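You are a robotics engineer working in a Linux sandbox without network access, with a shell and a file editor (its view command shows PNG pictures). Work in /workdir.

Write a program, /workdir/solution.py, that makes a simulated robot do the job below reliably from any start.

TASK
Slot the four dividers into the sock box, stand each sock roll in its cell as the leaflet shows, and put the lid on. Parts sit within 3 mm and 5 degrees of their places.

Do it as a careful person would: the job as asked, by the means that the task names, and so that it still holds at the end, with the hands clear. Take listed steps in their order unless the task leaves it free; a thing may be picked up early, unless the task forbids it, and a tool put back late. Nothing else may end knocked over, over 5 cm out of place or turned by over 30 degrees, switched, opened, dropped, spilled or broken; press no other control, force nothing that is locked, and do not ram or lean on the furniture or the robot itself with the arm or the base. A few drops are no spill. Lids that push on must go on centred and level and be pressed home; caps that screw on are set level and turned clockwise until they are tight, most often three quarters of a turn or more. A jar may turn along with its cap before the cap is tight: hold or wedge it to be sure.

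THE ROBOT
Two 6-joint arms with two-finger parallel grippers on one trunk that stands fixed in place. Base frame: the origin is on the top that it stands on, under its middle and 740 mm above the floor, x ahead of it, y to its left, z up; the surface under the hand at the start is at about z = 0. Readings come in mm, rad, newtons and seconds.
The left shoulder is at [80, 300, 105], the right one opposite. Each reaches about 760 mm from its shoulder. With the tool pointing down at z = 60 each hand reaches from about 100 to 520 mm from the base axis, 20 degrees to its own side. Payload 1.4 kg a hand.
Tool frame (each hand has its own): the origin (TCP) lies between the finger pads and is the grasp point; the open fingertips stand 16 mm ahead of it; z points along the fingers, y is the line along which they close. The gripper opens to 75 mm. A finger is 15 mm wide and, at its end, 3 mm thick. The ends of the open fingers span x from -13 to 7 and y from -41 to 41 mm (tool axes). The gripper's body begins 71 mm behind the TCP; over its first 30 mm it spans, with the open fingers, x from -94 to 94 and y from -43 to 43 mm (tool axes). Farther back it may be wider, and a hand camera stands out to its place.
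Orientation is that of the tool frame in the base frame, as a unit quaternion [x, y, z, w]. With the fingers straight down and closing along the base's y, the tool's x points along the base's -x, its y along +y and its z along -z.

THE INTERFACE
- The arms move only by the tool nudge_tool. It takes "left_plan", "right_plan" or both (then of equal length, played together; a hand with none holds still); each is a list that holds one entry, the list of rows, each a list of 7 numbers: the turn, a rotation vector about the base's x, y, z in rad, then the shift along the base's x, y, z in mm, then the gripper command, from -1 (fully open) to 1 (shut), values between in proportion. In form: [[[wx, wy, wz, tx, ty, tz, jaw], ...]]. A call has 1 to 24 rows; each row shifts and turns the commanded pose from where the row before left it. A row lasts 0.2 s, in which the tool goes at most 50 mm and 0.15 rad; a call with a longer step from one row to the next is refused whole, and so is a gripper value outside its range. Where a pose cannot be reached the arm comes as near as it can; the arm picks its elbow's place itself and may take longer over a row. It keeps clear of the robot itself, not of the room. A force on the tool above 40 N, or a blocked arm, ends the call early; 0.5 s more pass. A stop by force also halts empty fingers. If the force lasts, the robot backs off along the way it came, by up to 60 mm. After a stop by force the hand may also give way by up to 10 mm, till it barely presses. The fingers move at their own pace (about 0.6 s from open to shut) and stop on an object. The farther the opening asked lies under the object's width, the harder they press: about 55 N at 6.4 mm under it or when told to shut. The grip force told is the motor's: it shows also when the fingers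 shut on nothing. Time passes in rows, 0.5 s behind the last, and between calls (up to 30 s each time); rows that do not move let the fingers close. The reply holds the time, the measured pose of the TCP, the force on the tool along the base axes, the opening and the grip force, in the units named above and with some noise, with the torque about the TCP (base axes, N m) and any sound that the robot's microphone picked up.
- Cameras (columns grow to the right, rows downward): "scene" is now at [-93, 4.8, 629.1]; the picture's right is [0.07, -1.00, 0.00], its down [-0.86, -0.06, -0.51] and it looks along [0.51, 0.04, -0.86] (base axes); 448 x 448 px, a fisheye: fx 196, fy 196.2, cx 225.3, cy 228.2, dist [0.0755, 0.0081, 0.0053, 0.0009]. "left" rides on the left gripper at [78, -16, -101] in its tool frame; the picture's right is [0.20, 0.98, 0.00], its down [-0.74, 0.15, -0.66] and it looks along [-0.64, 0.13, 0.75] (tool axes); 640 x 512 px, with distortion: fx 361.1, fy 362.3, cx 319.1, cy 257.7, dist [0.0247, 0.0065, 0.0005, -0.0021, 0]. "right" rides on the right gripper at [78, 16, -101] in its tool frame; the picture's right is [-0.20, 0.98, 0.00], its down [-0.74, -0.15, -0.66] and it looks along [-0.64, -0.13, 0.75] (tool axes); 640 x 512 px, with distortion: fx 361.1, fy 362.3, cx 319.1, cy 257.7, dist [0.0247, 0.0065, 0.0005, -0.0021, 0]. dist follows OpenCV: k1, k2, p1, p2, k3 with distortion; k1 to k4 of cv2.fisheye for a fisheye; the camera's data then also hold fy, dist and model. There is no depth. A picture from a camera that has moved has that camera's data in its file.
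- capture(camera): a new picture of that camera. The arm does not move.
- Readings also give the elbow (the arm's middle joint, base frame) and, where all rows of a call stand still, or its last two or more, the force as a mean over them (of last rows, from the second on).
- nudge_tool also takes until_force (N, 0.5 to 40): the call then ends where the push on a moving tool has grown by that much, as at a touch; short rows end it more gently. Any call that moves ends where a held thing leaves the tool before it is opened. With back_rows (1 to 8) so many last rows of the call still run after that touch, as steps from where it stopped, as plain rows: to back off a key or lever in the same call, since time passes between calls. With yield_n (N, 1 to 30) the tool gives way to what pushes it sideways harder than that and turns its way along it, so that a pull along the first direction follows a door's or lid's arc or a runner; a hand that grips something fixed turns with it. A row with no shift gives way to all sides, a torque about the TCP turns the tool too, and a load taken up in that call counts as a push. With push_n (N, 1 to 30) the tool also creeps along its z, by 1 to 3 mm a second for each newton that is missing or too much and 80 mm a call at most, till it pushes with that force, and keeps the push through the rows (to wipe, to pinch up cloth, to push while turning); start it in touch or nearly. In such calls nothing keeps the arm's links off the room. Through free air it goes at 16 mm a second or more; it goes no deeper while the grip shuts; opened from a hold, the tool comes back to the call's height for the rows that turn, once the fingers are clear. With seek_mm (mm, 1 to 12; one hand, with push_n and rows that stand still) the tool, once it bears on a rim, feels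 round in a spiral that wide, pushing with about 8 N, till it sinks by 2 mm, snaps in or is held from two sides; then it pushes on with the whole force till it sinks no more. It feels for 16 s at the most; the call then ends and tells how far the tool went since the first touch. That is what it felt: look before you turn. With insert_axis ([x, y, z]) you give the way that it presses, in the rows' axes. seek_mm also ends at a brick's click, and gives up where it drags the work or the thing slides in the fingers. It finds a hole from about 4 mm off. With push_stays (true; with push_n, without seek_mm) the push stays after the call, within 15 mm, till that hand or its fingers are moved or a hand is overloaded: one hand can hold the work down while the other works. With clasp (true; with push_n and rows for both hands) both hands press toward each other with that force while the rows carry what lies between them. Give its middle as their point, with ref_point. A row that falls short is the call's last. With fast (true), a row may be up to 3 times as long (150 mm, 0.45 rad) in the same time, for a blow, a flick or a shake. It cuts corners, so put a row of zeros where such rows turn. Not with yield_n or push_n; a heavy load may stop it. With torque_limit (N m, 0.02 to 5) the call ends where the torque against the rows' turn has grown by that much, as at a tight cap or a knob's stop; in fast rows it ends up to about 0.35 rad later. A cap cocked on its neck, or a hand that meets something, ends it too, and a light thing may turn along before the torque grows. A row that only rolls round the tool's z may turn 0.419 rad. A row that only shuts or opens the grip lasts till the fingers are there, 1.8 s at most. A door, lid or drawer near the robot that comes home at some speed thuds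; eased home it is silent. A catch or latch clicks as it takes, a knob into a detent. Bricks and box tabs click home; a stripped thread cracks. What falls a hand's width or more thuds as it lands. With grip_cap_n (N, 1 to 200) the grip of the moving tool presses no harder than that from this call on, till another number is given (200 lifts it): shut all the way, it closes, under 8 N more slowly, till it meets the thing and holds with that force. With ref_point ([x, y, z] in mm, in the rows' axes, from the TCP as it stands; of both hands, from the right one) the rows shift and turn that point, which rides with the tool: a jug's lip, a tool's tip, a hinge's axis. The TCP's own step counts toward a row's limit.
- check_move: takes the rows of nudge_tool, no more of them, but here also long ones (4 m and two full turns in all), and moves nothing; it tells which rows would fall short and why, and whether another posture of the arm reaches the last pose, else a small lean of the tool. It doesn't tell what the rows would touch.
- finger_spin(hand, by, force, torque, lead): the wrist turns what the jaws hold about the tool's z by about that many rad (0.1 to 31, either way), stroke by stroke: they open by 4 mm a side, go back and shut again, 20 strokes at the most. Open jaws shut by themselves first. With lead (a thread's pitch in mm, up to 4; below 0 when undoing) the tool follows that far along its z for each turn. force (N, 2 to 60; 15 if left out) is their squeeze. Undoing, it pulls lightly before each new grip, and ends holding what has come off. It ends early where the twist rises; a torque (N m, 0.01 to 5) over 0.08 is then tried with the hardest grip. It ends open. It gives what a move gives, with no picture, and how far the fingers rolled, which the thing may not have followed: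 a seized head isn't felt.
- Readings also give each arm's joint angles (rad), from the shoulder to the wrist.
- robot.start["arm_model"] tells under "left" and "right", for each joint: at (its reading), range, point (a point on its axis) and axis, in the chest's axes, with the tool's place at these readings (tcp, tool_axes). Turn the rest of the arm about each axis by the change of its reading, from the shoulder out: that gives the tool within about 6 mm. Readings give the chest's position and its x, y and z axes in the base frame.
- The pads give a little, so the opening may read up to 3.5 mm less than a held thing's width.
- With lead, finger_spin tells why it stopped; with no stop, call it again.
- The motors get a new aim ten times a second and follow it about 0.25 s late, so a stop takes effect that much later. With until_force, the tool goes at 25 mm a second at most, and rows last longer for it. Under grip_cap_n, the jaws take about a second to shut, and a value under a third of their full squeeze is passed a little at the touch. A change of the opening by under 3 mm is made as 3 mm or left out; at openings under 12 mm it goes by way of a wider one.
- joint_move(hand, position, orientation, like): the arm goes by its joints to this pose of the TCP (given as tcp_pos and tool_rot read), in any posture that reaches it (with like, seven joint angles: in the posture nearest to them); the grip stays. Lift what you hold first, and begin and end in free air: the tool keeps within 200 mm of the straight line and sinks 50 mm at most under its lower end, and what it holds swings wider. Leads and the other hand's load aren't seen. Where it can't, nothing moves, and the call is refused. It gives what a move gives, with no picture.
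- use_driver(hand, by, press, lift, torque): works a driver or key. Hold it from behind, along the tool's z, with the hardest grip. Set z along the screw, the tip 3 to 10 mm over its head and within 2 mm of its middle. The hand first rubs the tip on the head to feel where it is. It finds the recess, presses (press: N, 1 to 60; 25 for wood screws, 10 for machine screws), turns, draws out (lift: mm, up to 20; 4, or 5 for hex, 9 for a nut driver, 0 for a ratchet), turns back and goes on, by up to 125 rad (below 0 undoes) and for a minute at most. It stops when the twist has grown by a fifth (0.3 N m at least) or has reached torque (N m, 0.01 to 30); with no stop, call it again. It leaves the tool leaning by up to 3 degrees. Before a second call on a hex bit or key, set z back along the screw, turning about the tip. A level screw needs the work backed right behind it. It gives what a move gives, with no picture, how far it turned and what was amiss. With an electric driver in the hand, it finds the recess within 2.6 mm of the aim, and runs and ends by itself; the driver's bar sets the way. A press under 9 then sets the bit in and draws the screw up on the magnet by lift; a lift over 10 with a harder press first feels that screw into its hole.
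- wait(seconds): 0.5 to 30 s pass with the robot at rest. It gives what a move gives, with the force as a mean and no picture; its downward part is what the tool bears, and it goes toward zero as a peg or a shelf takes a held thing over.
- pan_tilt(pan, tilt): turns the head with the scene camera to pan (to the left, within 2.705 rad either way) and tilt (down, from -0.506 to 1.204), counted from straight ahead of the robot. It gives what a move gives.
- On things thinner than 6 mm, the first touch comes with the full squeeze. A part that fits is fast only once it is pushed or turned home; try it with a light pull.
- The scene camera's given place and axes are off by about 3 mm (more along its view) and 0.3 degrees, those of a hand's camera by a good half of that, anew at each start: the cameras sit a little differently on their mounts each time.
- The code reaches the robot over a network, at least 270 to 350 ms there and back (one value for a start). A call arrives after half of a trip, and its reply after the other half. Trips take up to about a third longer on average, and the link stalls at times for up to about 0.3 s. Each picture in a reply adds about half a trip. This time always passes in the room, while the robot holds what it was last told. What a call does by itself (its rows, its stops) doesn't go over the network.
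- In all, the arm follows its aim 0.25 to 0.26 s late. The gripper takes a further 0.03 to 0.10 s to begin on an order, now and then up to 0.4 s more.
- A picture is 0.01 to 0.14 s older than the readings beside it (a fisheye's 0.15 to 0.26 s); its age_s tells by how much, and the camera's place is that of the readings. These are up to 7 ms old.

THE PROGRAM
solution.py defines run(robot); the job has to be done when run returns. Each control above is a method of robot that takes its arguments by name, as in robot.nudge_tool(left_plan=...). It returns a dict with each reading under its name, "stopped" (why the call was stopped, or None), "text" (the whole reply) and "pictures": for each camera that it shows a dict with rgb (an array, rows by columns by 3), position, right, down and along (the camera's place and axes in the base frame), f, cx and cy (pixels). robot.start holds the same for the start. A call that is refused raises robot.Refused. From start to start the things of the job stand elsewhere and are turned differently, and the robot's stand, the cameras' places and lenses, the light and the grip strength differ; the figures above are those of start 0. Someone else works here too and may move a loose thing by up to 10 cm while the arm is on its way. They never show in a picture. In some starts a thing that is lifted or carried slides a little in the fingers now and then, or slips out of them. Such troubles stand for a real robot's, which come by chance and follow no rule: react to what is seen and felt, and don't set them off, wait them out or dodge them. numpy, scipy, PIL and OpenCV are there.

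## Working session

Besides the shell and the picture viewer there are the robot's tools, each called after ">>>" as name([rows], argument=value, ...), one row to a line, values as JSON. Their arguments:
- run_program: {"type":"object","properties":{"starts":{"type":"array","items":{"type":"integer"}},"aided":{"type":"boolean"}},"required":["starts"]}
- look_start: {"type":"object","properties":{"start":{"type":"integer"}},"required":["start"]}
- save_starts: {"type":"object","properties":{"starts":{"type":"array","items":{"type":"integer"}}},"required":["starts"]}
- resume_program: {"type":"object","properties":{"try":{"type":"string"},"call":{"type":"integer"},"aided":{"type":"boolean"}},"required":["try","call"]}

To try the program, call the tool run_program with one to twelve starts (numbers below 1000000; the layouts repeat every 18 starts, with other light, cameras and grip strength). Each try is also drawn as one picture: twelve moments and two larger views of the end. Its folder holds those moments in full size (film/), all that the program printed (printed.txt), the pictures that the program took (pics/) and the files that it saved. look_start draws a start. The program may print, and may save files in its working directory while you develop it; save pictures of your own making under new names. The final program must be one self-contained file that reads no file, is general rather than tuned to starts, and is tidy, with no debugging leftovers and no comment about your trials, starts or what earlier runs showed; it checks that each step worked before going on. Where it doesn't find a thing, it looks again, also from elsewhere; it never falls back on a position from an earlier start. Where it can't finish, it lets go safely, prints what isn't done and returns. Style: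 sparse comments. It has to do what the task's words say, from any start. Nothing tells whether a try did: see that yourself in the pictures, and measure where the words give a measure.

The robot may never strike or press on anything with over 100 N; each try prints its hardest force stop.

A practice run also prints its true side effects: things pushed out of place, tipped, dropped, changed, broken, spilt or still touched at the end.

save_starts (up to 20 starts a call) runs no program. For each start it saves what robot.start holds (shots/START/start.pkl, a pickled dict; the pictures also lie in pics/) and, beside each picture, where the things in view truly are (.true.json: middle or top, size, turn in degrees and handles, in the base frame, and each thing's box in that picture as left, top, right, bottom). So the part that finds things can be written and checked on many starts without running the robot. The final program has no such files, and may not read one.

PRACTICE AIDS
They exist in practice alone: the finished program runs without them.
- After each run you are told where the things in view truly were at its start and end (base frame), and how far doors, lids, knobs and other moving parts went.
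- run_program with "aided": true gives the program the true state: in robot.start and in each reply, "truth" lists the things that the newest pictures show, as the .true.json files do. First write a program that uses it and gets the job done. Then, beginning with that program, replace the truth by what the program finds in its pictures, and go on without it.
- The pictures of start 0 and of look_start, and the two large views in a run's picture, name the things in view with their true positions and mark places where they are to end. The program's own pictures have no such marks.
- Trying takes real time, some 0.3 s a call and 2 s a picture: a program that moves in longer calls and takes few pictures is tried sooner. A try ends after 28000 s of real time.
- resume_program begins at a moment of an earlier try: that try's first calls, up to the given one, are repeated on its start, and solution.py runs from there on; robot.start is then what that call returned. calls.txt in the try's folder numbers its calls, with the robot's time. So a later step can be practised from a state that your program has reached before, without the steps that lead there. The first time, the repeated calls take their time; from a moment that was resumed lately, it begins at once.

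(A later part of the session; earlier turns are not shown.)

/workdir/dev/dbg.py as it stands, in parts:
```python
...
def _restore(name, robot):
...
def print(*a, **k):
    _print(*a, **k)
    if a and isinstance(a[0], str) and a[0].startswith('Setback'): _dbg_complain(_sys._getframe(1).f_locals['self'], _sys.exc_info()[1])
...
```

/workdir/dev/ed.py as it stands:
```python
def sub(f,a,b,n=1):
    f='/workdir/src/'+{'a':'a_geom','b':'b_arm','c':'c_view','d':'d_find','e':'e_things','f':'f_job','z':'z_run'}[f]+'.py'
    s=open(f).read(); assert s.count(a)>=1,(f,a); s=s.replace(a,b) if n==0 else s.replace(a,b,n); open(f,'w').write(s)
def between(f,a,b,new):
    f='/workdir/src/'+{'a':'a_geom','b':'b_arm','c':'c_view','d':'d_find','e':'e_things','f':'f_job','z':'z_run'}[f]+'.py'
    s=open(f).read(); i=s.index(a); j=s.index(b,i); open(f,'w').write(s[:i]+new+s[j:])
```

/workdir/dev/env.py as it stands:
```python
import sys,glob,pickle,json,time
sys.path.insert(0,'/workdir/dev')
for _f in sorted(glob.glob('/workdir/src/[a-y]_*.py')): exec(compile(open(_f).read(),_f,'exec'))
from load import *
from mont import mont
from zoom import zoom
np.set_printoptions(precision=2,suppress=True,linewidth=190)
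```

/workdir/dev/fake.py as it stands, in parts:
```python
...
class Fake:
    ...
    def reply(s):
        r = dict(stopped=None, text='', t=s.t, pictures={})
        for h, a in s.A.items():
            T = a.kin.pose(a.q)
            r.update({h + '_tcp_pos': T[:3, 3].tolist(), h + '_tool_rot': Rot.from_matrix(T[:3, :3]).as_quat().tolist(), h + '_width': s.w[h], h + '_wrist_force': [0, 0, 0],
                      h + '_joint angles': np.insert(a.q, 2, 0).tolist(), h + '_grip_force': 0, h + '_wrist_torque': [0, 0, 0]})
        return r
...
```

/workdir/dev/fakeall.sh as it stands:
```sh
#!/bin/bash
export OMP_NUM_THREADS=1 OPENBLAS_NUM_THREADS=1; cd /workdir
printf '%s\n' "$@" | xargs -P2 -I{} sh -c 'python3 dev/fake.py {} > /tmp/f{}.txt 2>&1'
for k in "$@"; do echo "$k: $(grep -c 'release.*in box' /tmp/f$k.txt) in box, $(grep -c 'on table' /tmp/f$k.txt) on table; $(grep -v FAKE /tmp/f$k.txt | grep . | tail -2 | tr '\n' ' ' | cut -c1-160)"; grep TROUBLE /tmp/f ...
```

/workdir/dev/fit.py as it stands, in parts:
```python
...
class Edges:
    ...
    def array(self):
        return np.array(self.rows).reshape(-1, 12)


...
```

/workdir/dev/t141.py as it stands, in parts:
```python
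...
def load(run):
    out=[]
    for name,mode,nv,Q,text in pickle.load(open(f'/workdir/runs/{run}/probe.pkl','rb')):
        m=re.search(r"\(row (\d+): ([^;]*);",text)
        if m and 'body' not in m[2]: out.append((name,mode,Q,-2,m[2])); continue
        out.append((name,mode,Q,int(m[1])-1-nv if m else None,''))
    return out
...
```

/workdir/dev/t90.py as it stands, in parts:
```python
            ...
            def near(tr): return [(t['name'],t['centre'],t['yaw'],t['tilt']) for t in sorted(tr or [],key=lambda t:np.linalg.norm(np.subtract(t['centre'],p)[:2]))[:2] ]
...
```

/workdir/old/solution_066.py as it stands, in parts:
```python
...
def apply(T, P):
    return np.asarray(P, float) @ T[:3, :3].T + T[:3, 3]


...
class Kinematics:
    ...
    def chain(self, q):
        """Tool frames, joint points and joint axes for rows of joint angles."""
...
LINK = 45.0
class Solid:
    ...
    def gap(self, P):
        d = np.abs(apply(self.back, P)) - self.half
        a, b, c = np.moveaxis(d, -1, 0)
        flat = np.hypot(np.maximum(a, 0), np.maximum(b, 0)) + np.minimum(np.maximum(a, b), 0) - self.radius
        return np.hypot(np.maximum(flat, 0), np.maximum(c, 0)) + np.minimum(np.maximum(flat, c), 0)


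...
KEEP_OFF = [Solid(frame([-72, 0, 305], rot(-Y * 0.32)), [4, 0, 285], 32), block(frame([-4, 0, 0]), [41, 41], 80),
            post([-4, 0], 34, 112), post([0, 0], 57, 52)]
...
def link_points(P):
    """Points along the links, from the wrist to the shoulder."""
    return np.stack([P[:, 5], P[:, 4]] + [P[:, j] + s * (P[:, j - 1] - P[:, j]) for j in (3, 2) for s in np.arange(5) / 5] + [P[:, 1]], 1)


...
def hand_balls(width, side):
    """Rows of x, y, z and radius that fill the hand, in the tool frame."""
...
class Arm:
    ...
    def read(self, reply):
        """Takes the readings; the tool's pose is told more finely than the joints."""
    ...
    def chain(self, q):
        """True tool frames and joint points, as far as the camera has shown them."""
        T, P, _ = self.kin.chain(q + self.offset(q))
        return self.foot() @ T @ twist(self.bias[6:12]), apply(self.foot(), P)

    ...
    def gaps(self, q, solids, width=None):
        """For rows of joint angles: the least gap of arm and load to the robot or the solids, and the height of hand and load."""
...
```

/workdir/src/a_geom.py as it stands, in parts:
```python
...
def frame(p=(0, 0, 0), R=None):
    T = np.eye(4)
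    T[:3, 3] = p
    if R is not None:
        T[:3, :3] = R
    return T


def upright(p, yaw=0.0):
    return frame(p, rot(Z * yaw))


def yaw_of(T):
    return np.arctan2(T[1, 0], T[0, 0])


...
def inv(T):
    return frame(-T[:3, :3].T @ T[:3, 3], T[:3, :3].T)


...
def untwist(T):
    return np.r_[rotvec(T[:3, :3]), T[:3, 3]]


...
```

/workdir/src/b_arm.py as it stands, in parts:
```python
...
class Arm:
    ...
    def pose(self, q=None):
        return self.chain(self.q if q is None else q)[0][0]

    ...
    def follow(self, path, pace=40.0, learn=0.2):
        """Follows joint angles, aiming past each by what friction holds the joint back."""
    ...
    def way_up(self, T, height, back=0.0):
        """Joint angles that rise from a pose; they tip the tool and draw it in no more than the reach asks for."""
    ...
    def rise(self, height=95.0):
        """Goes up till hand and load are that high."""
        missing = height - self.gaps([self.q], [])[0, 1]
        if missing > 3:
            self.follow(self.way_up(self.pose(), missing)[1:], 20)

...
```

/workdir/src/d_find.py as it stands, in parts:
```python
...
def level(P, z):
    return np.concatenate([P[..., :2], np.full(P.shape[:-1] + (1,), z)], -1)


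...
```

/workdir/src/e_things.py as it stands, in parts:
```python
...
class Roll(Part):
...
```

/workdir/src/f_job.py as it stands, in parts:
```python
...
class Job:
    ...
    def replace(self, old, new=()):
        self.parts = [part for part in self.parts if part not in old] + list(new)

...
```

```bash
cd /workdir && cat src/[a-z]_*.py > solution.py && diff solution.py old/solution_066.py && echo restored; ls runs/067_start214 | head -30; grep -n CHECKPOINT runs/067_start214/log.txt; awk '/step 5/{p=1} p' runs/067_start214/log.txt | cut -c1-230 | grep -v "choose" | head -70
```

```text
restored
calls.txt
cp_015.pkl
cp_073.pkl
cp_124.pkl
cp_167.pkl
cp_209.pkl
cp_275.pkl
cp_343.pkl
dbg
film
film.png
log.txt
pics
printed.txt
rec.pkl
solution.py
7:CHECKPOINT call 15 step 0 cpu 4
123:CHECKPOINT call 73 step 1 cpu 11
179:CHECKPOINT call 124 step 2 cpu 13
226:CHECKPOINT call 167 step 3 cpu 14
271:CHECKPOINT call 209 step 4 cpu 16
302:CHECKPOINT call 275 step 5 cpu 28
351:CHECKPOINT call 343 step 99 cpu 68
CHECKPOINT call 275 step 5 cpu 28
SEARCH take:1353/relay:1469/take:1358 right [-2.2  0.2  1.3  0.9  1.6  0. ] [ 2.3  0.3  1.6  1.3  1.7 -0.8] vias 5 cpu 19.2
281 right take:1353/relay:1469/take:1359 box -- hits   0 share 0.00 strain  0.0 moved [-0. -0.  0.] tcp [-80.5 -57.2 113.7] w 75.0 rolls 8
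     glide 284 take:1353/relay:1469/take:1362/grasp:1375 z 84.3 left [ 0.1  0.2  0.   0.9  0.3 -0.8] F [-4.6  3.6  1. ]
     settle take:1353/relay:1469/take:1362/grasp:1375 calls 0 from [ 0.1  0.2  0.   0.9  0.3 -0.8] to [ 0.1  0.2  0.   0.9  0.3 -0.8] F [-4.6  3.6  1. ]
     settle take:1353/relay:1469/take:1362/grasp:1375 calls 1 from [-0.1  0.2  0.   0.8  0.3 -0.1] to [-0.2  0.  -0.1  0.1  0.  -0.2] F [-3.   3.8 -0.7]
SEARCH take:1353/relay:1469/carry:1438 right [ 2.3  0.2  1.6  1.4  1.7 -0.8] [1.4 0.2 1.6 1.5 1.6 0.1] vias 3 cpu 4.3
291 right take:1353/relay:1469/carry:1439 box -- hits   0 share 0.00 strain  0.0 moved [-0.  0. -0.] tcp [119.6 -65.4 149.9] w 47.0 rolls 8
     glide 293 take:1353/relay:1469/carry:1442 z 56.3 left [-0.   0.1  0.   0.8  0.1 -0.2] F [-0.9  0.3  1.6]
     glide 294 take:1353/relay:1469/carry:1442 z 53.8 left [-0.1  0.2  0.   0.9  0.1  0.1] F [-0.8 -1.1  2.1]
     glide 295 take:1353/relay:1469/carry:1442 z 51.3 left [-0.   0.2  0.   0.4  0.1 -0. ] F [0.5 0.1 2.2]
     glide 296 take:1353/relay:1469/carry:1442 z 48.8 left [-0.1  0.1  0.   0.2 -0.   1.6] F [0.1 1.3 7.8]
     sink take:1353/relay:1469/carry:1442 left -3.4 F [0.1 1.3 7.8]
     settle take:1353/relay:1469/carry:1443 calls 1 from [-0.1  0.1  0.   0.7 -0.  -1.4] to [ 0.1  0.1 -0.1  0.2  0.2 -0.3] F [ 0.8  2.5 -2. ]
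SEARCH take:1352 right [1.4 0.2 1.7 1.3 1.6 0.1] [-2.2  0.2  1.3  0.9  1.6  0. ] vias 3 cpu 3.8
305 left  take:1359                      box -- hits   0 share 0.00 strain  0.0 moved [-0.2 -0.   0. ] tcp [119.8 -37.1 113.4] w 75.0 rolls 8
     glide 309 take:1362/grasp:1375 z 83.0 left [-16.6   0.  -44.8  -0.8  -9.3  15.3] F [-0.1  4.8 -1.1]
     settle take:1362/grasp:1375 calls 10 from [-16.6   0.  -44.8  -0.8  -9.3  15.3] to [ 16.8  16.7 130.1  35.5  41.3 -26.8] F [ 1.   5.  -1.3]
     settle take:1362/grasp:1375 calls 11 from [  -6.7  -10.1 -101.2  -33.3  -13.1   -6.3] to [-14.2  15.3 119.9  53.4  92.6  -7.6] F [-0.8 -5.8  0.2]
TROUBLE 336 Trouble('left arm stopped: out of reach') attempt:1854/assemble:1814/take:1362/grasp:1376/close:1380/grip:496/send:354
TROUBLE 337 Trouble('left arm cannot reach') attempt:1852/recover:1840/lift:1415/rise:437/way_up:425
TROUBLE 338 Trouble('left arm cannot reach') attempt:1852/recover:1840/lift:1415/rise:437/way_up:425
TROUBLE 339 Trouble('left arm cannot reach') attempt:1852/recover:1840/lift:1415/rise:437/way_up:425
TROUBLE 340 Trouble('left arm cannot reach') attempt:1852/recover:1840/lift:1415/rise:437/way_up:425
TROUBLE 341 Trouble('left arm cannot reach') attempt:1852/recover:1840/lift:1415/rise:437/way_up:425
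TROUBLE 342 Trouble('left arm cannot reach') attempt:1852/recover:1840/lift:1415/rise:437/way_up:425
TROUBLE 343 Trouble('left arm cannot reach') attempt:1852/recover:1840/lift:1415/rise:437/way_up:425
GIVEN UP
CHECKPOINT call 343 step 99 cpu 68
```

```bash
cd /workdir && cat > dev/t150.py <<'E'
import pickle, numpy as np
np.set_printoptions(precision=3, suppress=True, linewidth=200)
f=open('runs/067_start214/rec.pkl','rb'); R=[]
while True:
    try: R.append(pickle.load(f))
    except EOFError: break
for n,name,kw,r in R:
    if 298<=n<=312 or 334<=n<=337:
        if name=='note': continue
        k=[x for x in kw if x.endswith('_plan')]
        print(n,name,k,len(kw[k[0]][0]) if k else '', np.array(r.get('left_joint angles',[])), np.array(r.get('left_tcp_pos',[])), r.get('stopped'), r['text'][:150].replace('\n',' ') if 'reach' in r.get('text','') else '')
E
python dev/t150.py; awk '/step 5/{p=1} p' runs/067_start214/log.txt | grep choose | cut -c1-200 | tail -6; sed -n 1,40p dev/t147.py
```

```text
298 nudge_tool ['right_plan'] 2 [-2.182  0.187  0.     1.302  0.949  1.567 -0.005] [-186.5  652.3  232.3] None 
299 nudge_tool ['right_plan'] 3 [-2.182  0.187  0.     1.302  0.949  1.567 -0.005] [-186.5  652.3  232.3] None 
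300 nudge_tool ['right_plan'] 9 [-2.182  0.187  0.     1.302  0.949  1.567 -0.005] [-186.5  652.3  232.3] None 
301 nudge_tool ['right_plan'] 24 [-2.182  0.187  0.     1.302  0.949  1.567 -0.005] [-186.6  652.4  232.3] None 
302 nudge_tool ['right_plan'] 16 [-2.182  0.187  0.     1.302  0.949  1.567 -0.005] [-186.6  652.4  232.3] None 
303 nudge_tool ['left_plan'] 24 [ 0.066  0.134  0.     1.581  0.942  1.527 -0.093] [438.6 272.  157.6] None 
304 nudge_tool ['left_plan'] 17 [ 1.374  0.094  0.     1.756  0.944  1.511 -0.15 ] [122.8 -32.  117. ] None 
305 capture []  [] [] None 
306 nudge_tool ['left_plan'] 2 [ 1.374  0.094  0.     1.756  0.944  1.511 -0.15 ] [122.8 -32.1 117.1] None 
307 nudge_tool ['left_plan'] 3 [ 1.375  0.094  0.     1.756  0.944  1.513 -0.15 ] [122.7 -32.1 117.1] None 
308 nudge_tool ['left_plan'] 24 [1.44  0.204 0.    1.682 1.021 1.855 0.866] [120.7 -48.5 101.8] None 
309 nudge_tool ['left_plan'] 21 [1.44  0.204 0.    1.681 1.023 1.855 0.867] [120.7 -48.6 101.9] None 
310 nudge_tool ['left_plan'] 24 [1.433 0.182 0.    1.698 0.991 1.747 0.291] [123.9 -37.4 104.9] None 
311 nudge_tool ['left_plan'] 9 [1.428 0.183 0.    1.689 0.99  1.721 0.136] [127.8 -37.9 107. ] None 
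312 nudge_tool ['left_plan'] 24 [ 1.417  0.239  0.     1.613  1.107  1.573 -0.449] [130.9 -32.5 107.7] None 
334 nudge_tool ['left_plan'] 4 [ 1.719  0.169  0.     1.967  1.379  2.122 -2.053] [142.   33.8  95.5] None 
335 nudge_tool ['left_plan'] 4 [ 1.717  0.166  0.     1.974  1.375  2.129 -2.053] [143.1  34.5  95.7] None 
336 nudge_tool ['left_plan'] 2 [ 1.717  0.166  0.     1.974  1.375  2.129 -2.053] [143.2  34.6  95.6] None t: 818.0 left_tcp_pos: [143.2, 34.6, 95.6] left_tool_rot: [0.882, -0.341, 0.237, -0.221] left_wrist_force: [-0.5, -5.4, 0.4] left_wrist_torque: [-0.08
337 wait []  [ 1.717  0.166  0.     1.974  1.375  2.129 -2.053] [143.3  34.7  95.6] None 
     choose right grey roll [-66.9 -56.3   0. ] cost 29 [ 1.1 -0.  54.3] (yaw 180 lean 10) (yaw 75 lean 10) t 0.4
     choose left grey roll [  48. -112.    0.] cost 30 [ 1.8  3.1 53. ] (yaw -120 lean 20) (yaw -45 lean 20) t 0.6
     choose left grey roll [-66.9 -56.3   0. ] none
     choose right grey roll [-66.9 -56.3   0. ] cost 34 [ 1.1 -0.  54.3] (yaw 180 lean 10) (yaw -165 lean 10) t 0.3
     choose right grey roll [-66.9 -56.3   0. ] cost 29 [ 1.1 -0.  54.3] (yaw 180 lean 10) (yaw 75 lean 10) t 0.4
     choose left grey roll [120.3 -63.8   0. ] cost 29 [-3.5 -0.9 53. ] (yaw -90 lean 20) (yaw -45 lean 20) t 5.6
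# old against new planner on stored checkpoints
import sys,glob,pickle,time
def env(src):
    G={'__name__':'x'}; code=open('/workdir/dev/off.py').read().replace("exec(open('/workdir/dev/env.py').read())",open('/workdir/dev/env.py').read().replace('/workdir/src/',src))
    exec(code,G); G.setdefault('stand',lambda b:[G['post'](b,61,120),G['block'](G['frame'](b-G['Y']*50*G['np'].sign(b[1])),[45,61],48)]); return G
import numpy as np
E=[env('/workdir/old/src_060/'),env('/workdir/src/')]
for d in sys.argv[1:]:
    same=n=0; t=[0,0]; veer=[]
    for f in sorted(glob.glob(d+'/cp_*.pkl')):
        res=[]
        for k,G in enumerate(E):
            job,S=G['_restore'](f,None); job.park=lambda a:None; st=S['step']
            if not (st<13 or st==22): break
            for a in job.arms: a.q=np.r_[-125*np.pi/180,a.raised[4][1:]]
            kind,name,place=(G['SLOTS']+2*[(G['Roll'],*r) for r in zip(job.plan,G['CELLS'])]+[G['COVER']])[st]
            P=[p for p in job.loose(kind) if p.name==name]
            if not P: break
            t0=time.process_time(); p=P[0]; arm=job.left; c,g,e=job.choose(arm,p,job.box@place)
            if c>58 and kind is G['Roll']: arm=job.right; c,g,e=job.choose(arm,p,G['frame']([150,0,0]),False)
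            t[k]+=time.process_time()-t0
            res.append((str(p),p.T[:2,3].round(),arm.name,round(min(c,999)),g))
            if k and g is not None:
                arm.opening=p.opening; w=arm.way_up(p.T@g,95); v=arm.veer; arm.veer=lambda q,r:q; w0=arm.way_up(p.T@g,95)
                if np.abs(w-w0).max()>1e-6: veer.append((str(p),p.T[:2,3].round().tolist(),arm.name,round(np.linalg.norm((arm.pose(w[-1])-arm.pose(w0[-1]))[:3,3])),round(arm.gaps(w0,[])[:,0].min()),round(arm.gaps(w,[])[:,0].min())))
        if len(res)==2:
            n+=1
            if res[0][2:4]==res[1][2:4]: same+=1
            else: print('   ',res[0][:4],'->',res[1][2:4])
    print(d,same,'of',n,'cpu %.1f %.1f'%tuple(t),veer,flush=True)
```

```bash
cd /workdir && cat >> dev/t150.py <<'E'
for n,name,kw,r in R:
    if n in (307,308,309,310,311) and name=='nudge_tool':
        print(n); print(np.array(kw['left_plan'][0])); print(r['text'][:900])
E
python dev/t150.py | sed -n '20,140p' | cut -c1-900; cat dev/off.py
```

```text
307
[[-0.     0.     0.    -0.     0.    -0.    -0.653]
 [-0.     0.     0.    -0.     0.    -0.    -0.653]
 [-0.     0.     0.    -0.     0.    -0.    -0.653]]
t: 692.7
left_tcp_pos: [122.7, -32.1, 117.1]
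left_tool_rot: [0.684, 0.709, -0.122, 0.124]
left_wrist_force: [-0.6, -0.1, -0.6]
left_mean force: [-0.03, 0.33, -0.38]
left_wrist_torque: [0.02, 0.02, -0.02]
left_width: 62.0
left_grip_force: 0.1
left_joint angles: [1.375, 0.094, 0.0, 1.756, 0.944, 1.513, -0.15]
left_elbow: [69.1, 256.1, 367.9]
right_tcp_pos: [-187.2, -651.2, 230.5]
right_tool_rot: [0.834, 0.433, -0.302, 0.158]
right_wrist_force: [1.8, 1.2, -1.0]
right_mean force: [2.13, 1.98, -1.52]
right_wrist_torque: [0.07, -0.03, 0.0]
right_width: 57.0
right_grip_force: 0.1
right_joint angles: [-2.185, 0.192, 0.0, 1.3, 0.955, 1.566, 0.0]
right_elbow: [20.0, -357.0, 363.8]
left joints allow a turn about the tool's z of: [1.92, -2.269]
chest position: [0.0, 0.0, 105.0]
chest axes: [[1.0, 0.0, 0.0], [0.0, 1.0, 0.0], [0.0, 0.0, 1.0]]
head pan, tilt: [0.302, 1.0]
308
[[-0.005 -0.005  0.053  0.5   -2.5   -1.6   -0.653]
 [-0.001 -0.     0.044 -0.1   -0.7   -0.7   -0.653]
 [-0.001 -0.     0.044 -0.2   -0.7   -0.6   -0.653]
 [-0.002 -0.     0.044 -0.1   -0.9   -0.5   -0.653]
 [-0.    -0.     0.044 -0.1   -0.5   -0.9   -0.653]
 [-0.001 -0.     0.044 -0.2   -0.6   -0.8   -0.653]
 [-0.004 -0.001  0.044  0.1   -1.6    0.4   -0.653]
 [-0.001 -0.     0.043 -0.1   -0.7   -0.7   -0.653]
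 [ 0.018  0.003  0.044 -0.9    3.7   -1.5   -0.653]
 [-0.001 -0.001  0.043 -0.1   -0.7   -0.6   -0.653]
 [-0.001 -0.001  0.043 -0.1   -0.7   -0.7   -0.653]
 [-0.001 -0.001  0.043 -0.    -0.7   -0.6   -0.653]
 [-0.001 -0.001  0.043 -0.1   -0.8   -0.7   -0.653]
 [-0.001 -0.001  0.043 -0.1   -0.7   -0.7   -0.653]
 [-0.001 -0.001  0.043 -0.    -0.8   -0.6   -0.653]
 [-0.001 -0.001  0.043 -0.1   -0.7   -0.7   -0.653]
 [-0.001 -0.001  0.043 -0.    -0.7   -0.6   -0.653]
 [-0.001 -0.001  0.043 -0.1   -0.8   -0.7   -0.653]
 [-0.001 -0.001  0.043  0.    -0.7   -0.6   -0.653]
 [-0.001 -0.001  0.043 -0.    -0.8   -0.7   -0.653]
 [-0.001 -0.001  0.043 -0.    -0.7   -0.6   -0.653]
 [-0.001 -0.001  0.043 -0.1   -0.8   -0.7   -0.653]
 [-0.001 -0.001  0.043  0.    -0.7   -0.6   -0.653]
 [-0.001 -0.001  0.043  0.    -0.8   -0.7   -0.653]]
t: 698.3
left_tcp_pos: [120.7, -48.5, 101.8]
left_tool_rot: [0.263, 0.948, -0.048, 0.176]
left_wrist_force: [0.2, 7.0, -2.8]
left_wrist_torque: [-0.06, 0.05, -0.05]
left_width: 62.0
left_grip_force: 0.1
left_joint angles: [1.44, 0.204, 0.0, 1.682, 1.021, 1.855, 0.866]
left_elbow: [69.9, 227.0, 364.1]
right_tcp_pos: [-187.2, -651.7, 230.5]
right_tool_rot: [0.834, 0.434, -0.301, 0.159]
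right_wrist_force: [1.2, 2.0, -0.4]
right_wrist_torque: [0.1, 0.04, -0.02]
right_width: 57.0
right_grip_force: 0.2
right_joint angles: [-2.185, 0.192, 0.0, 1.3, 0.955, 1.566, 0.0]
right_elbow: [19.0, -357.1, 363.9]
left joints allow a turn about the tool's z of: [2.269, 0.0]
chest position: [0.0, 0.0, 105.0]
chest axes: [[1.0, 0.0, 0.0], [0.0, 1.0, 0.0], [0.0, 0.0, 1.0]]
head pan, tilt: [0.302, 1.0]
309
[[-0.001 -0.001  0.043  0.    -0.7   -0.6   -0.653]
 [-0.001 -0.001  0.043  0.    -0.8   -0.7   -0.653]
 [-0.001 -0.001  0.043  0.    -0.7   -0.6   -0.653]
 [-0.001 -0.001  0.043  0.1   -0.8   -0.7   -0.653]
 [-0.001 -0.001  0.043 -0.    -0.7   -0.6   -0.653]
 [-0.001 -0.001  0.043  0.    -0.8   -0.7   -0.653]
 [-0.001 -0.001  0.043  0.1   -0.7   -0.6   -0.653]
 [-0.001 -0.001  0.043 -0.    -0.8   -0.7   -0.653]
 [-0.001 -0.001  0.043  0.    -0.7   -0.6   -0.653]
 [-0.001 -0.001  0.043  0.1   -0.8   -0.7   -0.653]
 [-0.001 -0.001  0.043  0.    -0.7   -0.6   -0.653]
 [-0.001 -0.001  0.043  0.3   -0.7   -0.7   -0.653]
 [-0.001 -0.001  0.042 -0.2   -0.8   -0.6   -0.653]
 [-0.001 -0.001  0.043  0.3   -0.7   -0.7   -0.653]
 [-0.001 -0.001  0.042 -0.2   -0.8   -0.7   -0.653]
 [-0.001 -0.001  0.043  0.2   -0.7   -0.6   -0.653]
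 [-0.002  0.012  0.044 -2.    -0.9   -0.9   -0.653]
 [-0.    -0.     0.026  0.    -0.4   -0.4   -0.653]
 [-0.    -0.     0.013  0.1   -0.2   -0.2   -0.653]
 [-0.    -0.     0.004 -0.    -0.1   -0.1   -0.653]
 [-0.     0.     0.    -0.    -0.     0.    -0.653]]
t: 703.4
left_tcp_pos: [120.7, -48.6, 101.9]
left_tool_rot: [0.261, 0.948, -0.049, 0.176]
left_wrist_force: [-0.1, 4.8, -1.1]
left_wrist_torque: [-0.07, 0.05, -0.06]
left_width: 62.0
left_grip_force: 0.1
left_joint angles: [1.44, 0.204, 0.0, 1.681, 1.023, 1.855, 0.867]
left_elbow: [69.9, 227.0, 364.1]
right_tcp_pos: [-187.3, -651.7, 230.5]
right_tool_rot: [0.834, 0.434, -0.301, 0.159]
right_wrist_force: [0.7, 1.3, 0.3]
right_wrist_torque: [0.11, 0.04, 0.01]
right_width: 57.0
right_grip_force: 0.1
right_joint angles: [-2.185, 0.192, 0.0, 1.3, 0.955, 1.566, 0.0]
right_elbow: [18.9, -358.0, 364.2]
left joints allow a turn about the tool's z of: [2.269, 0.0]
chest position: [0.0, 0.0, 105.0]
chest axes: [[1.0, 0.0, 0.0], [0.0, 1.0, 0.0], [0.0, 0.0, 1.0]]
head pan, tilt: [0.302, 1.0]
310
[[ 0.003  0.001 -0.025 -0.2    0.3    0.2   -0.653]
 [ 0.003  0.001 -0.025 -0.2    0.3    0.1   -0.653]
 [ 0.003  0.001 -0.025 -0.1    0.3    0.2   -0.653]
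 [ 0.003  0.001 -0.025 -0.1    0.3    0.1   -0.653]
"""Offline access to the looks of a run."""
exec(open('/workdir/dev/env.py').read())
import os
_src=open('/workdir/dev/dbg.py').read(); _pickle=pickle
exec(_src[_src.index('def _restore'):_src.index('_views = []')])
class Rb:
    def __init__(s,p): s.p=p
    def capture(s,camera): return dict(pictures={camera:pic(s.p)})
def looks(d,match='',only=None):
    R={n:r for n,name,kw,r in records(d) if name=='capture'}
    cp=sorted(glob.glob(d+'/cp_*.pkl'))
    full=pickle.load(open(cp[0],'rb'))['job'] if cp else {}
    for f in sorted(glob.glob(d+'/dbg/[0-9]*.pkl'),key=lambda f:int(os.path.basename(f)[:-4])):
        n=int(os.path.basename(f)[:-4]); S=pickle.load(open(f,'rb'))
        if match in S['tag'] and n in R and (only is None or n in only):
            p=R[n]['pictures'][S['hand']]
            job,S=_restore(f,Rb(p))
            for k in ('top','hints','unseen'):
                if k in full: setattr(job,k,full[k].copy())
            job.truth=R[n].get('truth'); job.file=p['file']
            yield n,S['tag'],job,[a for a in job.arms if a.name==S['hand']][0]
def marks(v,fits,box=None,k=3,gamma=0.8):
    im=(255*(np.clip(v.rgb[...,::-1],0,255)/255)**gamma).astype(np.uint8).copy()
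    x0,y0,x1,y1=box or (0,0,640,512); im=cv2.resize(im[y0:y1,x0:x1],None,fx=k,fy=k,interpolation=cv2.INTER_CUBIC)
    for f in fits:
        if hasattr(f,'uv'):
            for u,hh,vv in zip(f.uv,f.hit,f.free):
                cv2.circle(im,tuple(int(x) for x in ((u-[x0,y0]+.5)*k-.5).round()),1,((255,255,0) if hh else (0,0,255)) if vv else (255,0,0),-1)
    return im
```

```bash
cd /workdir && cat > dev/t151.py <<'E'
# distance between the commanded and the reached pose per call, over recorded runs
import pickle, glob, numpy as np
from scipy.spatial.transform import Rotation as Rot
rows_all=[]
for d in sorted(glob.glob('runs/0[4-6]*/rec.pkl')):
    f=open(d,'rb'); last={}
    while True:
        try: n,name,kw,r=pickle.load(f)
        except Exception: break
        if name=='nudge_tool' and not r.get('stopped') and 'out of reach' not in r['text']:
            for h in ('left','right'):
                if h+'_plan' in kw and h in last:
                    p,R=last[h]; p=p.copy()
                    for row in kw[h+'_plan'][0]:
                        p=p+row[3:6]; R=Rot.from_rotvec(row[:3])*R
                    rows_all.append((np.linalg.norm(p-r[h+'_tcp_pos']),(R.inv()*Rot.from_quat(r[h+'_tool_rot'])).magnitude(),d,n,h,len(kw[h+'_plan'][0])))
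        for h in ('left','right'):
            if h+'_tcp_pos' in r: last[h]=(np.array(r[h+'_tcp_pos']),Rot.from_quat(r[h+'_tool_rot']))
A=np.array([r[:2] for r in rows_all]); print(len(A), np.percentile(A,[50,99,99.9,99.99],axis=0))
for k in (0,1):
    for i in np.argsort(-A[:,k])[:14]: print('%.1f %.3f'%rows_all[i][:2], *rows_all[i][2:])
    print()
E
python dev/t151.py
cat > solution.py <<'E'
import numpy as np
def run(robot):
    print(robot.start['left_joint angles'])
    for rows in ([[0,0,0.043,0,-0.7,-0.6,-0.65]]*20, [[0,0,0.14,0,-2,-2,-0.65]]*6, [[0,0,0.14,0,0,0,-0.65]]*6, [[0,0,0,0,-5,-5,-0.65]]*4, [[0,0,0,0,0,10,-0.65]]*4):
        print(rows[0], robot.check_move(left_plan=[rows])['text'][:700]); print()
E
```

```text
36636 [[1.92613603e+00 1.11245050e-02]
 [7.62941019e+00 3.50592179e-02]
 [1.62524541e+01 8.50591546e-02]
 [3.48445988e+01 5.31597269e-01]]
43.3 0.251 runs/051_start160/rec.pkl 245 left 13
40.2 0.231 runs/051_start160/rec.pkl 260 left 6
38.6 0.225 runs/051_start160/rec.pkl 252 left 6
36.3 0.403 runs/067_start214/rec.pkl 329 left 24
34.1 0.894 runs/067_start214/rec.pkl 322 left 24
33.2 0.163 runs/051_start160/rec.pkl 169 left 14
31.6 0.155 runs/051_start160/rec.pkl 181 left 14
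31.4 0.155 runs/051_start160/rec.pkl 193 left 14
29.8 0.154 runs/051_start160/rec.pkl 217 left 14
28.3 0.130 runs/051_start161/rec.pkl 196 left 3
27.8 0.122 runs/052_start170/rec.pkl 100 left 6
27.7 0.118 runs/052_start170/rec.pkl 101 left 2
27.4 0.136 runs/051_start160/rec.pkl 205 left 14
26.9 0.608 runs/067_start214/rec.pkl 332 left 24

34.1 0.894 runs/067_start214/rec.pkl 322 left 24
18.1 0.770 runs/067_start214/rec.pkl 309 left 21
19.6 0.672 runs/067_start214/rec.pkl 321 left 24
26.9 0.608 runs/067_start214/rec.pkl 332 left 24
14.2 0.493 runs/067_start214/rec.pkl 330 left 24
36.3 0.403 runs/067_start214/rec.pkl 329 left 24
20.2 0.341 runs/067_start214/rec.pkl 319 left 21
20.7 0.322 runs/067_start214/rec.pkl 318 left 24
43.3 0.251 runs/051_start160/rec.pkl 245 left 13
40.2 0.231 runs/051_start160/rec.pkl 260 left 6
38.6 0.225 runs/051_start160/rec.pkl 252 left 6
33.2 0.163 runs/051_start160/rec.pkl 169 left 14
31.4 0.155 runs/051_start160/rec.pkl 193 left 14
31.6 0.155 runs/051_start160/rec.pkl 181 left 14
```

>>> resume_program(try="067_start214", call=308)

```text
start 214: the program ran to its end; ended at 700 s after 5 calls; force stops 0; side effects: none; picture: runs/068_start214/film.png
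truly, at the start (base frame, mm): long divider middle [532.0, 444.0, 32.0], turned -135.0 degrees; short divider middle [484.0, 492.0, 32.0], turned -135.0 degrees; long divider middle [613.0, 428.0, 24.0], turned -119.0 degrees; short divider middle [508.0, 468.0, 32.0], turned -135.0 degrees; black sock roll middle [108.0, 87.0, 32.0], turned -92.0 degrees; grey sock roll middle [-61.0, -71.0, 32.0], turned -18.0 degrees; white sock roll middle [288.0, -30.0, 32.0], turned 155.0 degrees; blue sock roll middle [364.0, -90.0, 32.0], turned -143.0 degrees; green sock roll middle [221.0, -79.0, 32.0], turned 65.0 degrees; teal sock roll middle [201.0, -198.0, 32.0], turned 18.0 degrees; red sock roll middle [565.0, 136.0, 32.0], turned -159.0 degrees; yellow sock roll middle [20.0, 169.0, 32.0], turned 74.0 degrees; pink sock roll middle [123.0, -160.0, 32.0], turned 179.0 degrees; sock box lid middle [783.0, 250.0, 18.0], turned -20.0 degrees; leaflet middle [498.0, -181.0, 133.0], turned -134.0 degrees; sock box middle [357.0, 180.0, 40.0], turned -135.0 degrees
truly, at the end (base frame, mm): long divider middle [384.0, 154.0, 30.0], turned -135.0 degrees; short divider middle [327.0, 149.0, 30.0], turned 135.0 degrees; long divider middle [332.0, 207.0, 30.0], turned -135.0 degrees; short divider middle [389.0, 212.0, 30.0], turned 135.0 degrees; black sock roll middle [473.0, 190.0, 38.0], turned -106.0 degrees; grey sock roll middle [121.0, -63.0, 32.0], turned -122.0 degrees; teal sock roll middle [201.0, -198.0, 32.0], turned 18.0 degrees; red sock roll middle [565.0, 136.0, 32.0], turned -159.0 degrees; yellow sock roll middle [20.0, 169.0, 32.0], turned 74.0 degrees; pink sock roll middle [123.0, -160.0, 32.0], turned 179.0 degrees; sock box lid middle [783.0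, 250.0, 18.0], turned -20.0 degrees; sock box middle [357.0, 180.0, 40.0], turned -135.0 degrees; leaflet middle [498.0, -181.0, 133.0], turned -134.0 degrees
[1.44, 0.204, 0.0, 1.682, 1.021, 1.855, 0.866]
[0, 0, 0.043, 0, -0.7, -0.6, -0.65] every row is in reach

[0, 0, 0.14, 0, -2, -2, -0.65] left hand would fall short: row 1, 2, 3, 4, 5, 6 (row 1: the arm would meet the robot's body; short by 3.0 mm and 0.14 rad; another posture of the arm reaches the last pose)

[0, 0, 0.14, 0, 0, 0, -0.65] left hand would fall short: row 1, 2, 3, 4, 5, 6 (row 1: the arm would meet the robot's body; short by 0.0 mm and 0.14 rad; another posture of the arm reaches the last pose)

[0, 0, 0, 0, -5, -5, -0.65] left hand would fall short: row 1, 2, 3, 4 (row 1: the arm would meet the robot's body; short by 7.0 mm and 0.0 rad; no clear posture reaches the last pose from here; it does with the tool turned by [-0.209, 0.122, -0.087] rad about the base axes)

[0, 0, 0, 0, 0, 10, -0.65] every row is in reach
```

```bash
cd /workdir && cat src/[a-z]_*.py > solution.py && diff solution.py old/solution_066.py && echo restored
```

```text
restored
```

```bash
cd /workdir && diff solution.py old/solution_066.py && echo clean && cat > dev/t152.py <<'E'
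exec(open('/workdir/dev/off.py').read())
job,S=_restore('runs/067_start214/dbg/305.pkl',None)
arm=job.left; arm.opening=62.
for q in ([1.374,0.094,1.756,0.944,1.511,-0.15],[1.44,0.204,1.682,1.021,1.855,0.866]):
    q=np.array([q]); balls=hand_balls(62.,1)
    T,P=arm.kin.chain(q)[:2]; hand=apply(T[0],balls[:,:3]); links=link_points(P)[0]
    print('gaps',arm.gaps(q,[]))
    for s in KEEP_OFF:
        g=s.gap(hand)-balls[:,3]; l=s.gap(links)-LINK
        print('  hand %.0f'%g.min(),balls[g.argmin()],hand[g.argmin()].round(),' link %.0f'%l.min(),l.argmin(),links[l.argmin()].round())
    for s in arm.stand+arm.far_stand: print('  stand %.0f'%(s.gap(hand)-balls[:,3]).min())
    own=np.linalg.norm(hand[:,None]-links[None,-6:],axis=2).min(1)-LINK-3-balls[:,3]; print('  own',own.min())
    print(P[0].round())
E
python dev/t152.py; grep -n "roll.T\|\.T = " src/f_job.py | head -50
```

```text
clean
gaps [[52.4  96.07]]
  hand 52 [ -2. -43. -45.  12.] [ 80. -20. 160.]  link 91 0 [123. -28. 255.]
  hand 56 [  6.5 -32.5  14.5   1.5] [ 90. -32. 102.]  link 150 0 [123. -28. 255.]
  hand 58 [  1. -38. -26.   7.] [ 85. -23. 141.]  link 128 0 [123. -28. 255.]
  hand 61 [  6.5 -32.5  14.5   1.5] [ 90. -32. 102.]  link 170 0 [123. -28. 255.]
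  stand 158
  stand 156
  stand 173
  stand 157
  own 130.28443064096453
[[ 60. 300.  64.]
 [ 64. 280. 105.]
 [ 69. 256. 368.]
 [118.   9. 358.]
 [130. -52. 302.]
 [123. -28. 255.]]
gaps [[-14.33  79.34]]
  hand -14 [  78.  -16. -101.   22.] [ 19.  -6. 168.]  link 83 0 [116. -46. 240.]
  hand 66 [  78.  -16. -101.   22.] [ 19.  -6. 168.]  link 133 0 [116. -46. 240.]
  hand 34 [  78.  -16. -101.   22.] [ 19.  -6. 168.]  link 114 0 [116. -46. 240.]
  hand 77 [  6.5 -32.5  14.5   1.5] [103. -76.  86.]  link 154 0 [116. -46. 240.]
  stand 231
  stand 206
  stand 144
  stand 115
  own 202.51895224515437
[[ 60. 300.  64.]
 [ 63. 280. 105.]
 [ 70. 227. 364.]
 [102. -22. 345.]
 [110. -77. 282.]
 [116. -46. 240.]]
93:            self.unseen &= np.linalg.norm(GROUND - roll.T[:3, 3], axis=2) > 45
104:                    part.T = T @ inv(self.box) @ part.T
116:            held.T = arm.pose() @ arm.hold
142:                near = [roll for roll in self.loose(Roll) if np.linalg.norm((roll.T[:3, 3] - p)[:2]) < 40]
146:                roll.T, roll.tones, roll.score = frame(level(p, 0)), (*roll.tones, tone), max(score, roll.score)
154:        self.replace([roll for roll in self.loose(Roll) if roll not in seen and plain(roll.T[None, :3, 3], 260)[0]])
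234:                part.T = levelled(fit.T, fit.T[2, 3])
290:        part.T = arm.pose() @ arm.hold
358:            part.T = spot
360:            part.T = origin
366:            part.T = levelled(part.T, spot[2, 3])
455:            part.T = fit.T
467:        part.T = fit.T
476:        part.T = part.T @ upright([0, 0, 0], np.pi * (places[cost.argmin(), 0] > 0))
482:            part.T = rolled(part.T, -np.arctan(part.T[2, 1] / part.T[2, 2]))
511:            lies, part.T = part.T, self.box @ part.seat
565:        roll.T = frame(found[0][0] - Z * ROLL_H, T[:3, :3])
567:            arm.centre(0.4 * np.clip((roll.T - T)[:3, 3] @ (T @ roll.taken)[:3, 1], -2, 2))
568:        return np.linalg.norm((roll.T - T)[:3, 3]) < (2.1 if roll.checked else 1.6)
608:                    lid.T = T
637:        lid.T = fit.T
732:            arm.held, part.T = None, levelled(arm.pose() @ arm.hold)
```

```bash
cd /workdir && cat > dev/t153.py <<'E'
# angle between the integrated command and the reached pose, over recorded runs
import pickle, glob, numpy as np
from scipy.spatial.transform import Rotation as Rot
out=[]
for d in sorted(glob.glob('runs/05[3-9]*/rec.pkl')+glob.glob('runs/06*/rec.pkl')):
    f=open(d,'rb'); cmd={}
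    while True:
        try: n,name,kw,r=pickle.load(f)
        except Exception: break
        for h in ('left','right'):
            if h+'_tcp_pos' not in r: continue
            now=(np.array(r[h+'_tcp_pos']),Rot.from_quat(r[h+'_tool_rot']))
            if h not in cmd or name=='joint_move' and kw['hand']==h or h+'_plan' in kw and (r.get('stopped') or 'out of reach' in r['text']): cmd[h]=now
            elif h+'_plan' in kw:
                p,R=cmd[h]
                for row in kw[h+'_plan'][0]: p=p+row[3:6]; R=Rot.from_rotvec(row[:3])*R
                cmd[h]=p,R; out.append((np.linalg.norm(p-now[0]),(R.inv()*now[1]).magnitude(),d,n,h))
A=np.array([r[:2] for r in out]); print(len(A), np.percentile(A,[50,99,99.9],axis=0))
best={}
for r in out: best[r[2]]=max(best.get(r[2],r),r,key=lambda r:r[1])
for r in sorted(best.values(),key=lambda r:-r[1])[:14]: print('%.1f %.3f'%r[:2],*r[2:])
E
python dev/t153.py
python - <<'E'
import sys; sys.path.insert(0,'/workdir/dev')
from ed import sub
sub('f',"""                roll = near[0] if near else Roll(None, None)
                roll.T, roll.tones, roll.score = frame(level(p, 0)), (*roll.tones, tone), max(score, roll.score)
""","""                roll = near[0] if near else Roll(None, frame())
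                roll.T, roll.tones, roll.score = upright(level(p, 0), yaw_of(roll.T)), (*roll.tones, tone), max(score, roll.score)
""")
sub('b',"""            if short := 'out of reach' in self.reply['text']:
                self.barred""","""            behind = np.abs(self.q - aims[:i + 24][-1]).max()  # slow rows fall short without a word
            if short := 'out of reach' in self.reply['text'] or behind > 0.2 and not self.reply['stopped']:
                self.barred""")
sub('b',"""            self.follow(self.way_up(self.pose(), missing)[1:], 20)
""","""            self.follow(self.way_up(self.pose(np.clip(self.q, self.kin.low + 0.03, self.kin.high - 0.03)), missing)[1:], 20)
""")
E
diff -r src old/src_065
```

```text
10981 [[2.40624188e+00 1.29904014e-02]
 [1.17111761e+01 4.08469635e-02]
 [3.71055638e+01 8.02662457e-01]]
45.3 1.802 runs/067_start214/rec.pkl 323 left
24.8 0.097 runs/054_start190/rec.pkl 399 left
15.8 0.068 runs/061_start214/rec.pkl 766 left
14.1 0.063 runs/057_start194/rec.pkl 291 left
8.6 0.054 runs/053_start179/rec.pkl 319 left
9.7 0.052 runs/057_start198/rec.pkl 365 left
15.8 0.050 runs/057_start195/rec.pkl 332 left
11.5 0.050 runs/057_start191/rec.pkl 137 left
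13.2 0.048 runs/057_start188/rec.pkl 320 left
5.6 0.047 runs/053_start178/rec.pkl 165 left
18.5 0.045 runs/054_start189/rec.pkl 574 left
1.9 0.044 runs/064_start214/rec.pkl 17 right
6.6 0.044 runs/053_start177/rec.pkl 452 left
11.8 0.042 runs/057_start197/rec.pkl 249 left
diff -r src/b_arm.py old/src_065/b_arm.py
183,184c183
<             behind = np.abs(self.q - aims[:i + 24][-1]).max()  # slow rows fall short without a word
<             if short := 'out of reach' in self.reply['text'] or behind > 0.2 and not self.reply['stopped']:
---
>             if short := 'out of reach' in self.reply['text']:
271c270
<             self.follow(self.way_up(self.pose(np.clip(self.q, self.kin.low + 0.03, self.kin.high - 0.03)), missing)[1:], 20)
---
>             self.follow(self.way_up(self.pose(), missing)[1:], 20)
diff -r src/f_job.py old/src_065/f_job.py
145,146c145,146
<                 roll = near[0] if near else Roll(None, frame())
<                 roll.T, roll.tones, roll.score = upright(level(p, 0), yaw_of(roll.T)), (*roll.tones, tone), max(score, roll.score)
---
>                 roll = near[0] if near else Roll(None, None)
>                 roll.T, roll.tones, roll.score = frame(level(p, 0)), (*roll.tones, tone), max(score, roll.score)
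```

```bash
cd /workdir && python - <<'E'
import sys; sys.path.insert(0,'/workdir/dev')
from ed import sub
sub('b',"""        rows = []
        for T in self.kin.chain(aims)[0]:
""","""        rows, poses = [], self.kin.chain(aims)[0]
        for T in poses:
""")
sub('b',"""            behind = np.abs(self.q - aims[:i + 24][-1]).max()  # slow rows fall short without a word
            if short := 'out of reach' in self.reply['text'] or behind > 0.2 and not self.reply['stopped']:
""","""            behind = np.linalg.norm(untwist(inv(self.told) @ poses[:i + 24][-1]) * np.repeat([310, 1], 3))  # slow rows fall short untold
            if short := 'out of reach' in self.reply['text'] or behind > 55 and not self.reply['stopped']:
""")
E
sed -n 172,194p src/b_arm.py
cat > dev/t154.py <<'E'
exec(open('/workdir/dev/off.py').read())
job,S=_restore('runs/067_start214/dbg/trouble_337.pkl_',None)
arm=job.left; print(arm.q, arm.gaps([arm.q],[]))
arm.follow=lambda path,*a:print('rise ok',np.round(path[-1],3),arm.gaps(path,[]).round().T)
arm.rise()
E
python dev/t154.py; awk 'length>140' src/*.py; echo '{}' > dev/opt.txt; bash dev/fakeall.sh 7 3; cat src/[a-z]_*.py > solution.py; python -m py_compile solution.py && echo built
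```

```text
    def send(self, aims):
        """Plays a row for each of the aimed joint angles. The robot rounds rows, so what is cut off goes into the next."""
        rows, poses = [], self.kin.chain(aims)[0]
        for T in poses:
            turn, shift = rotvec(T[:3, :3] @ self.sent[:3, :3].T).round(4), (T - self.sent)[:3, 3].round(1)
            self.sent = frame(self.sent[:3, 3] + shift, rot(turn) @ self.sent[:3, :3])
            rows.append([*turn.tolist(), *shift.tolist(), float(1 - self.opening / 37.5)])
        self.aim = aims[-1]
        for i in range(0, len(rows), 24):
            self.read(self.robot.nudge_tool(**{self.name + '_plan': [rows[i:i + 24]]}))
            behind = np.linalg.norm(untwist(inv(self.told) @ poses[:i + 24][-1]) * np.repeat([310, 1], 3))  # slow rows fall short untold
            if short := 'out of reach' in self.reply['text'] or behind > 55 and not self.reply['stopped']:
                self.barred.append(aims[min(np.linalg.norm(aims - self.q, axis=1).argmin() + 1, len(aims) - 1)])
            if self.reply['stopped'] or short:
                self.aim, self.sent, self.adrift = self.q, self.kin.pose(self.q), True
                raise Trouble(f"{self.name} arm stopped: {self.reply['stopped'] or 'out of reach'}")
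            if self.dropped():
                raise Trouble(f'the {self.held} has left the fingers')

    def dropped(self):
        return self.held and self.width < self.held.width / 2 - 0.5

[ 1.72  0.17  1.97  1.38  2.13 -2.05] [[-30.93  53.59]]
rise ok [ 1.64  0.09  1.89  1.5   2.15 -2.01] [[-25. -19. -13.  -7.  -2.   4.]
 [ 61.  68.  75.  83.  90.  97.]]
7: 14 in box, 1 on table; The box is filled and shut. done 7 time 894 cpu 43 
3: 15 in box, 2 on table; The box is filled and shut. done 3 time 1073 cpu 53 
built
```

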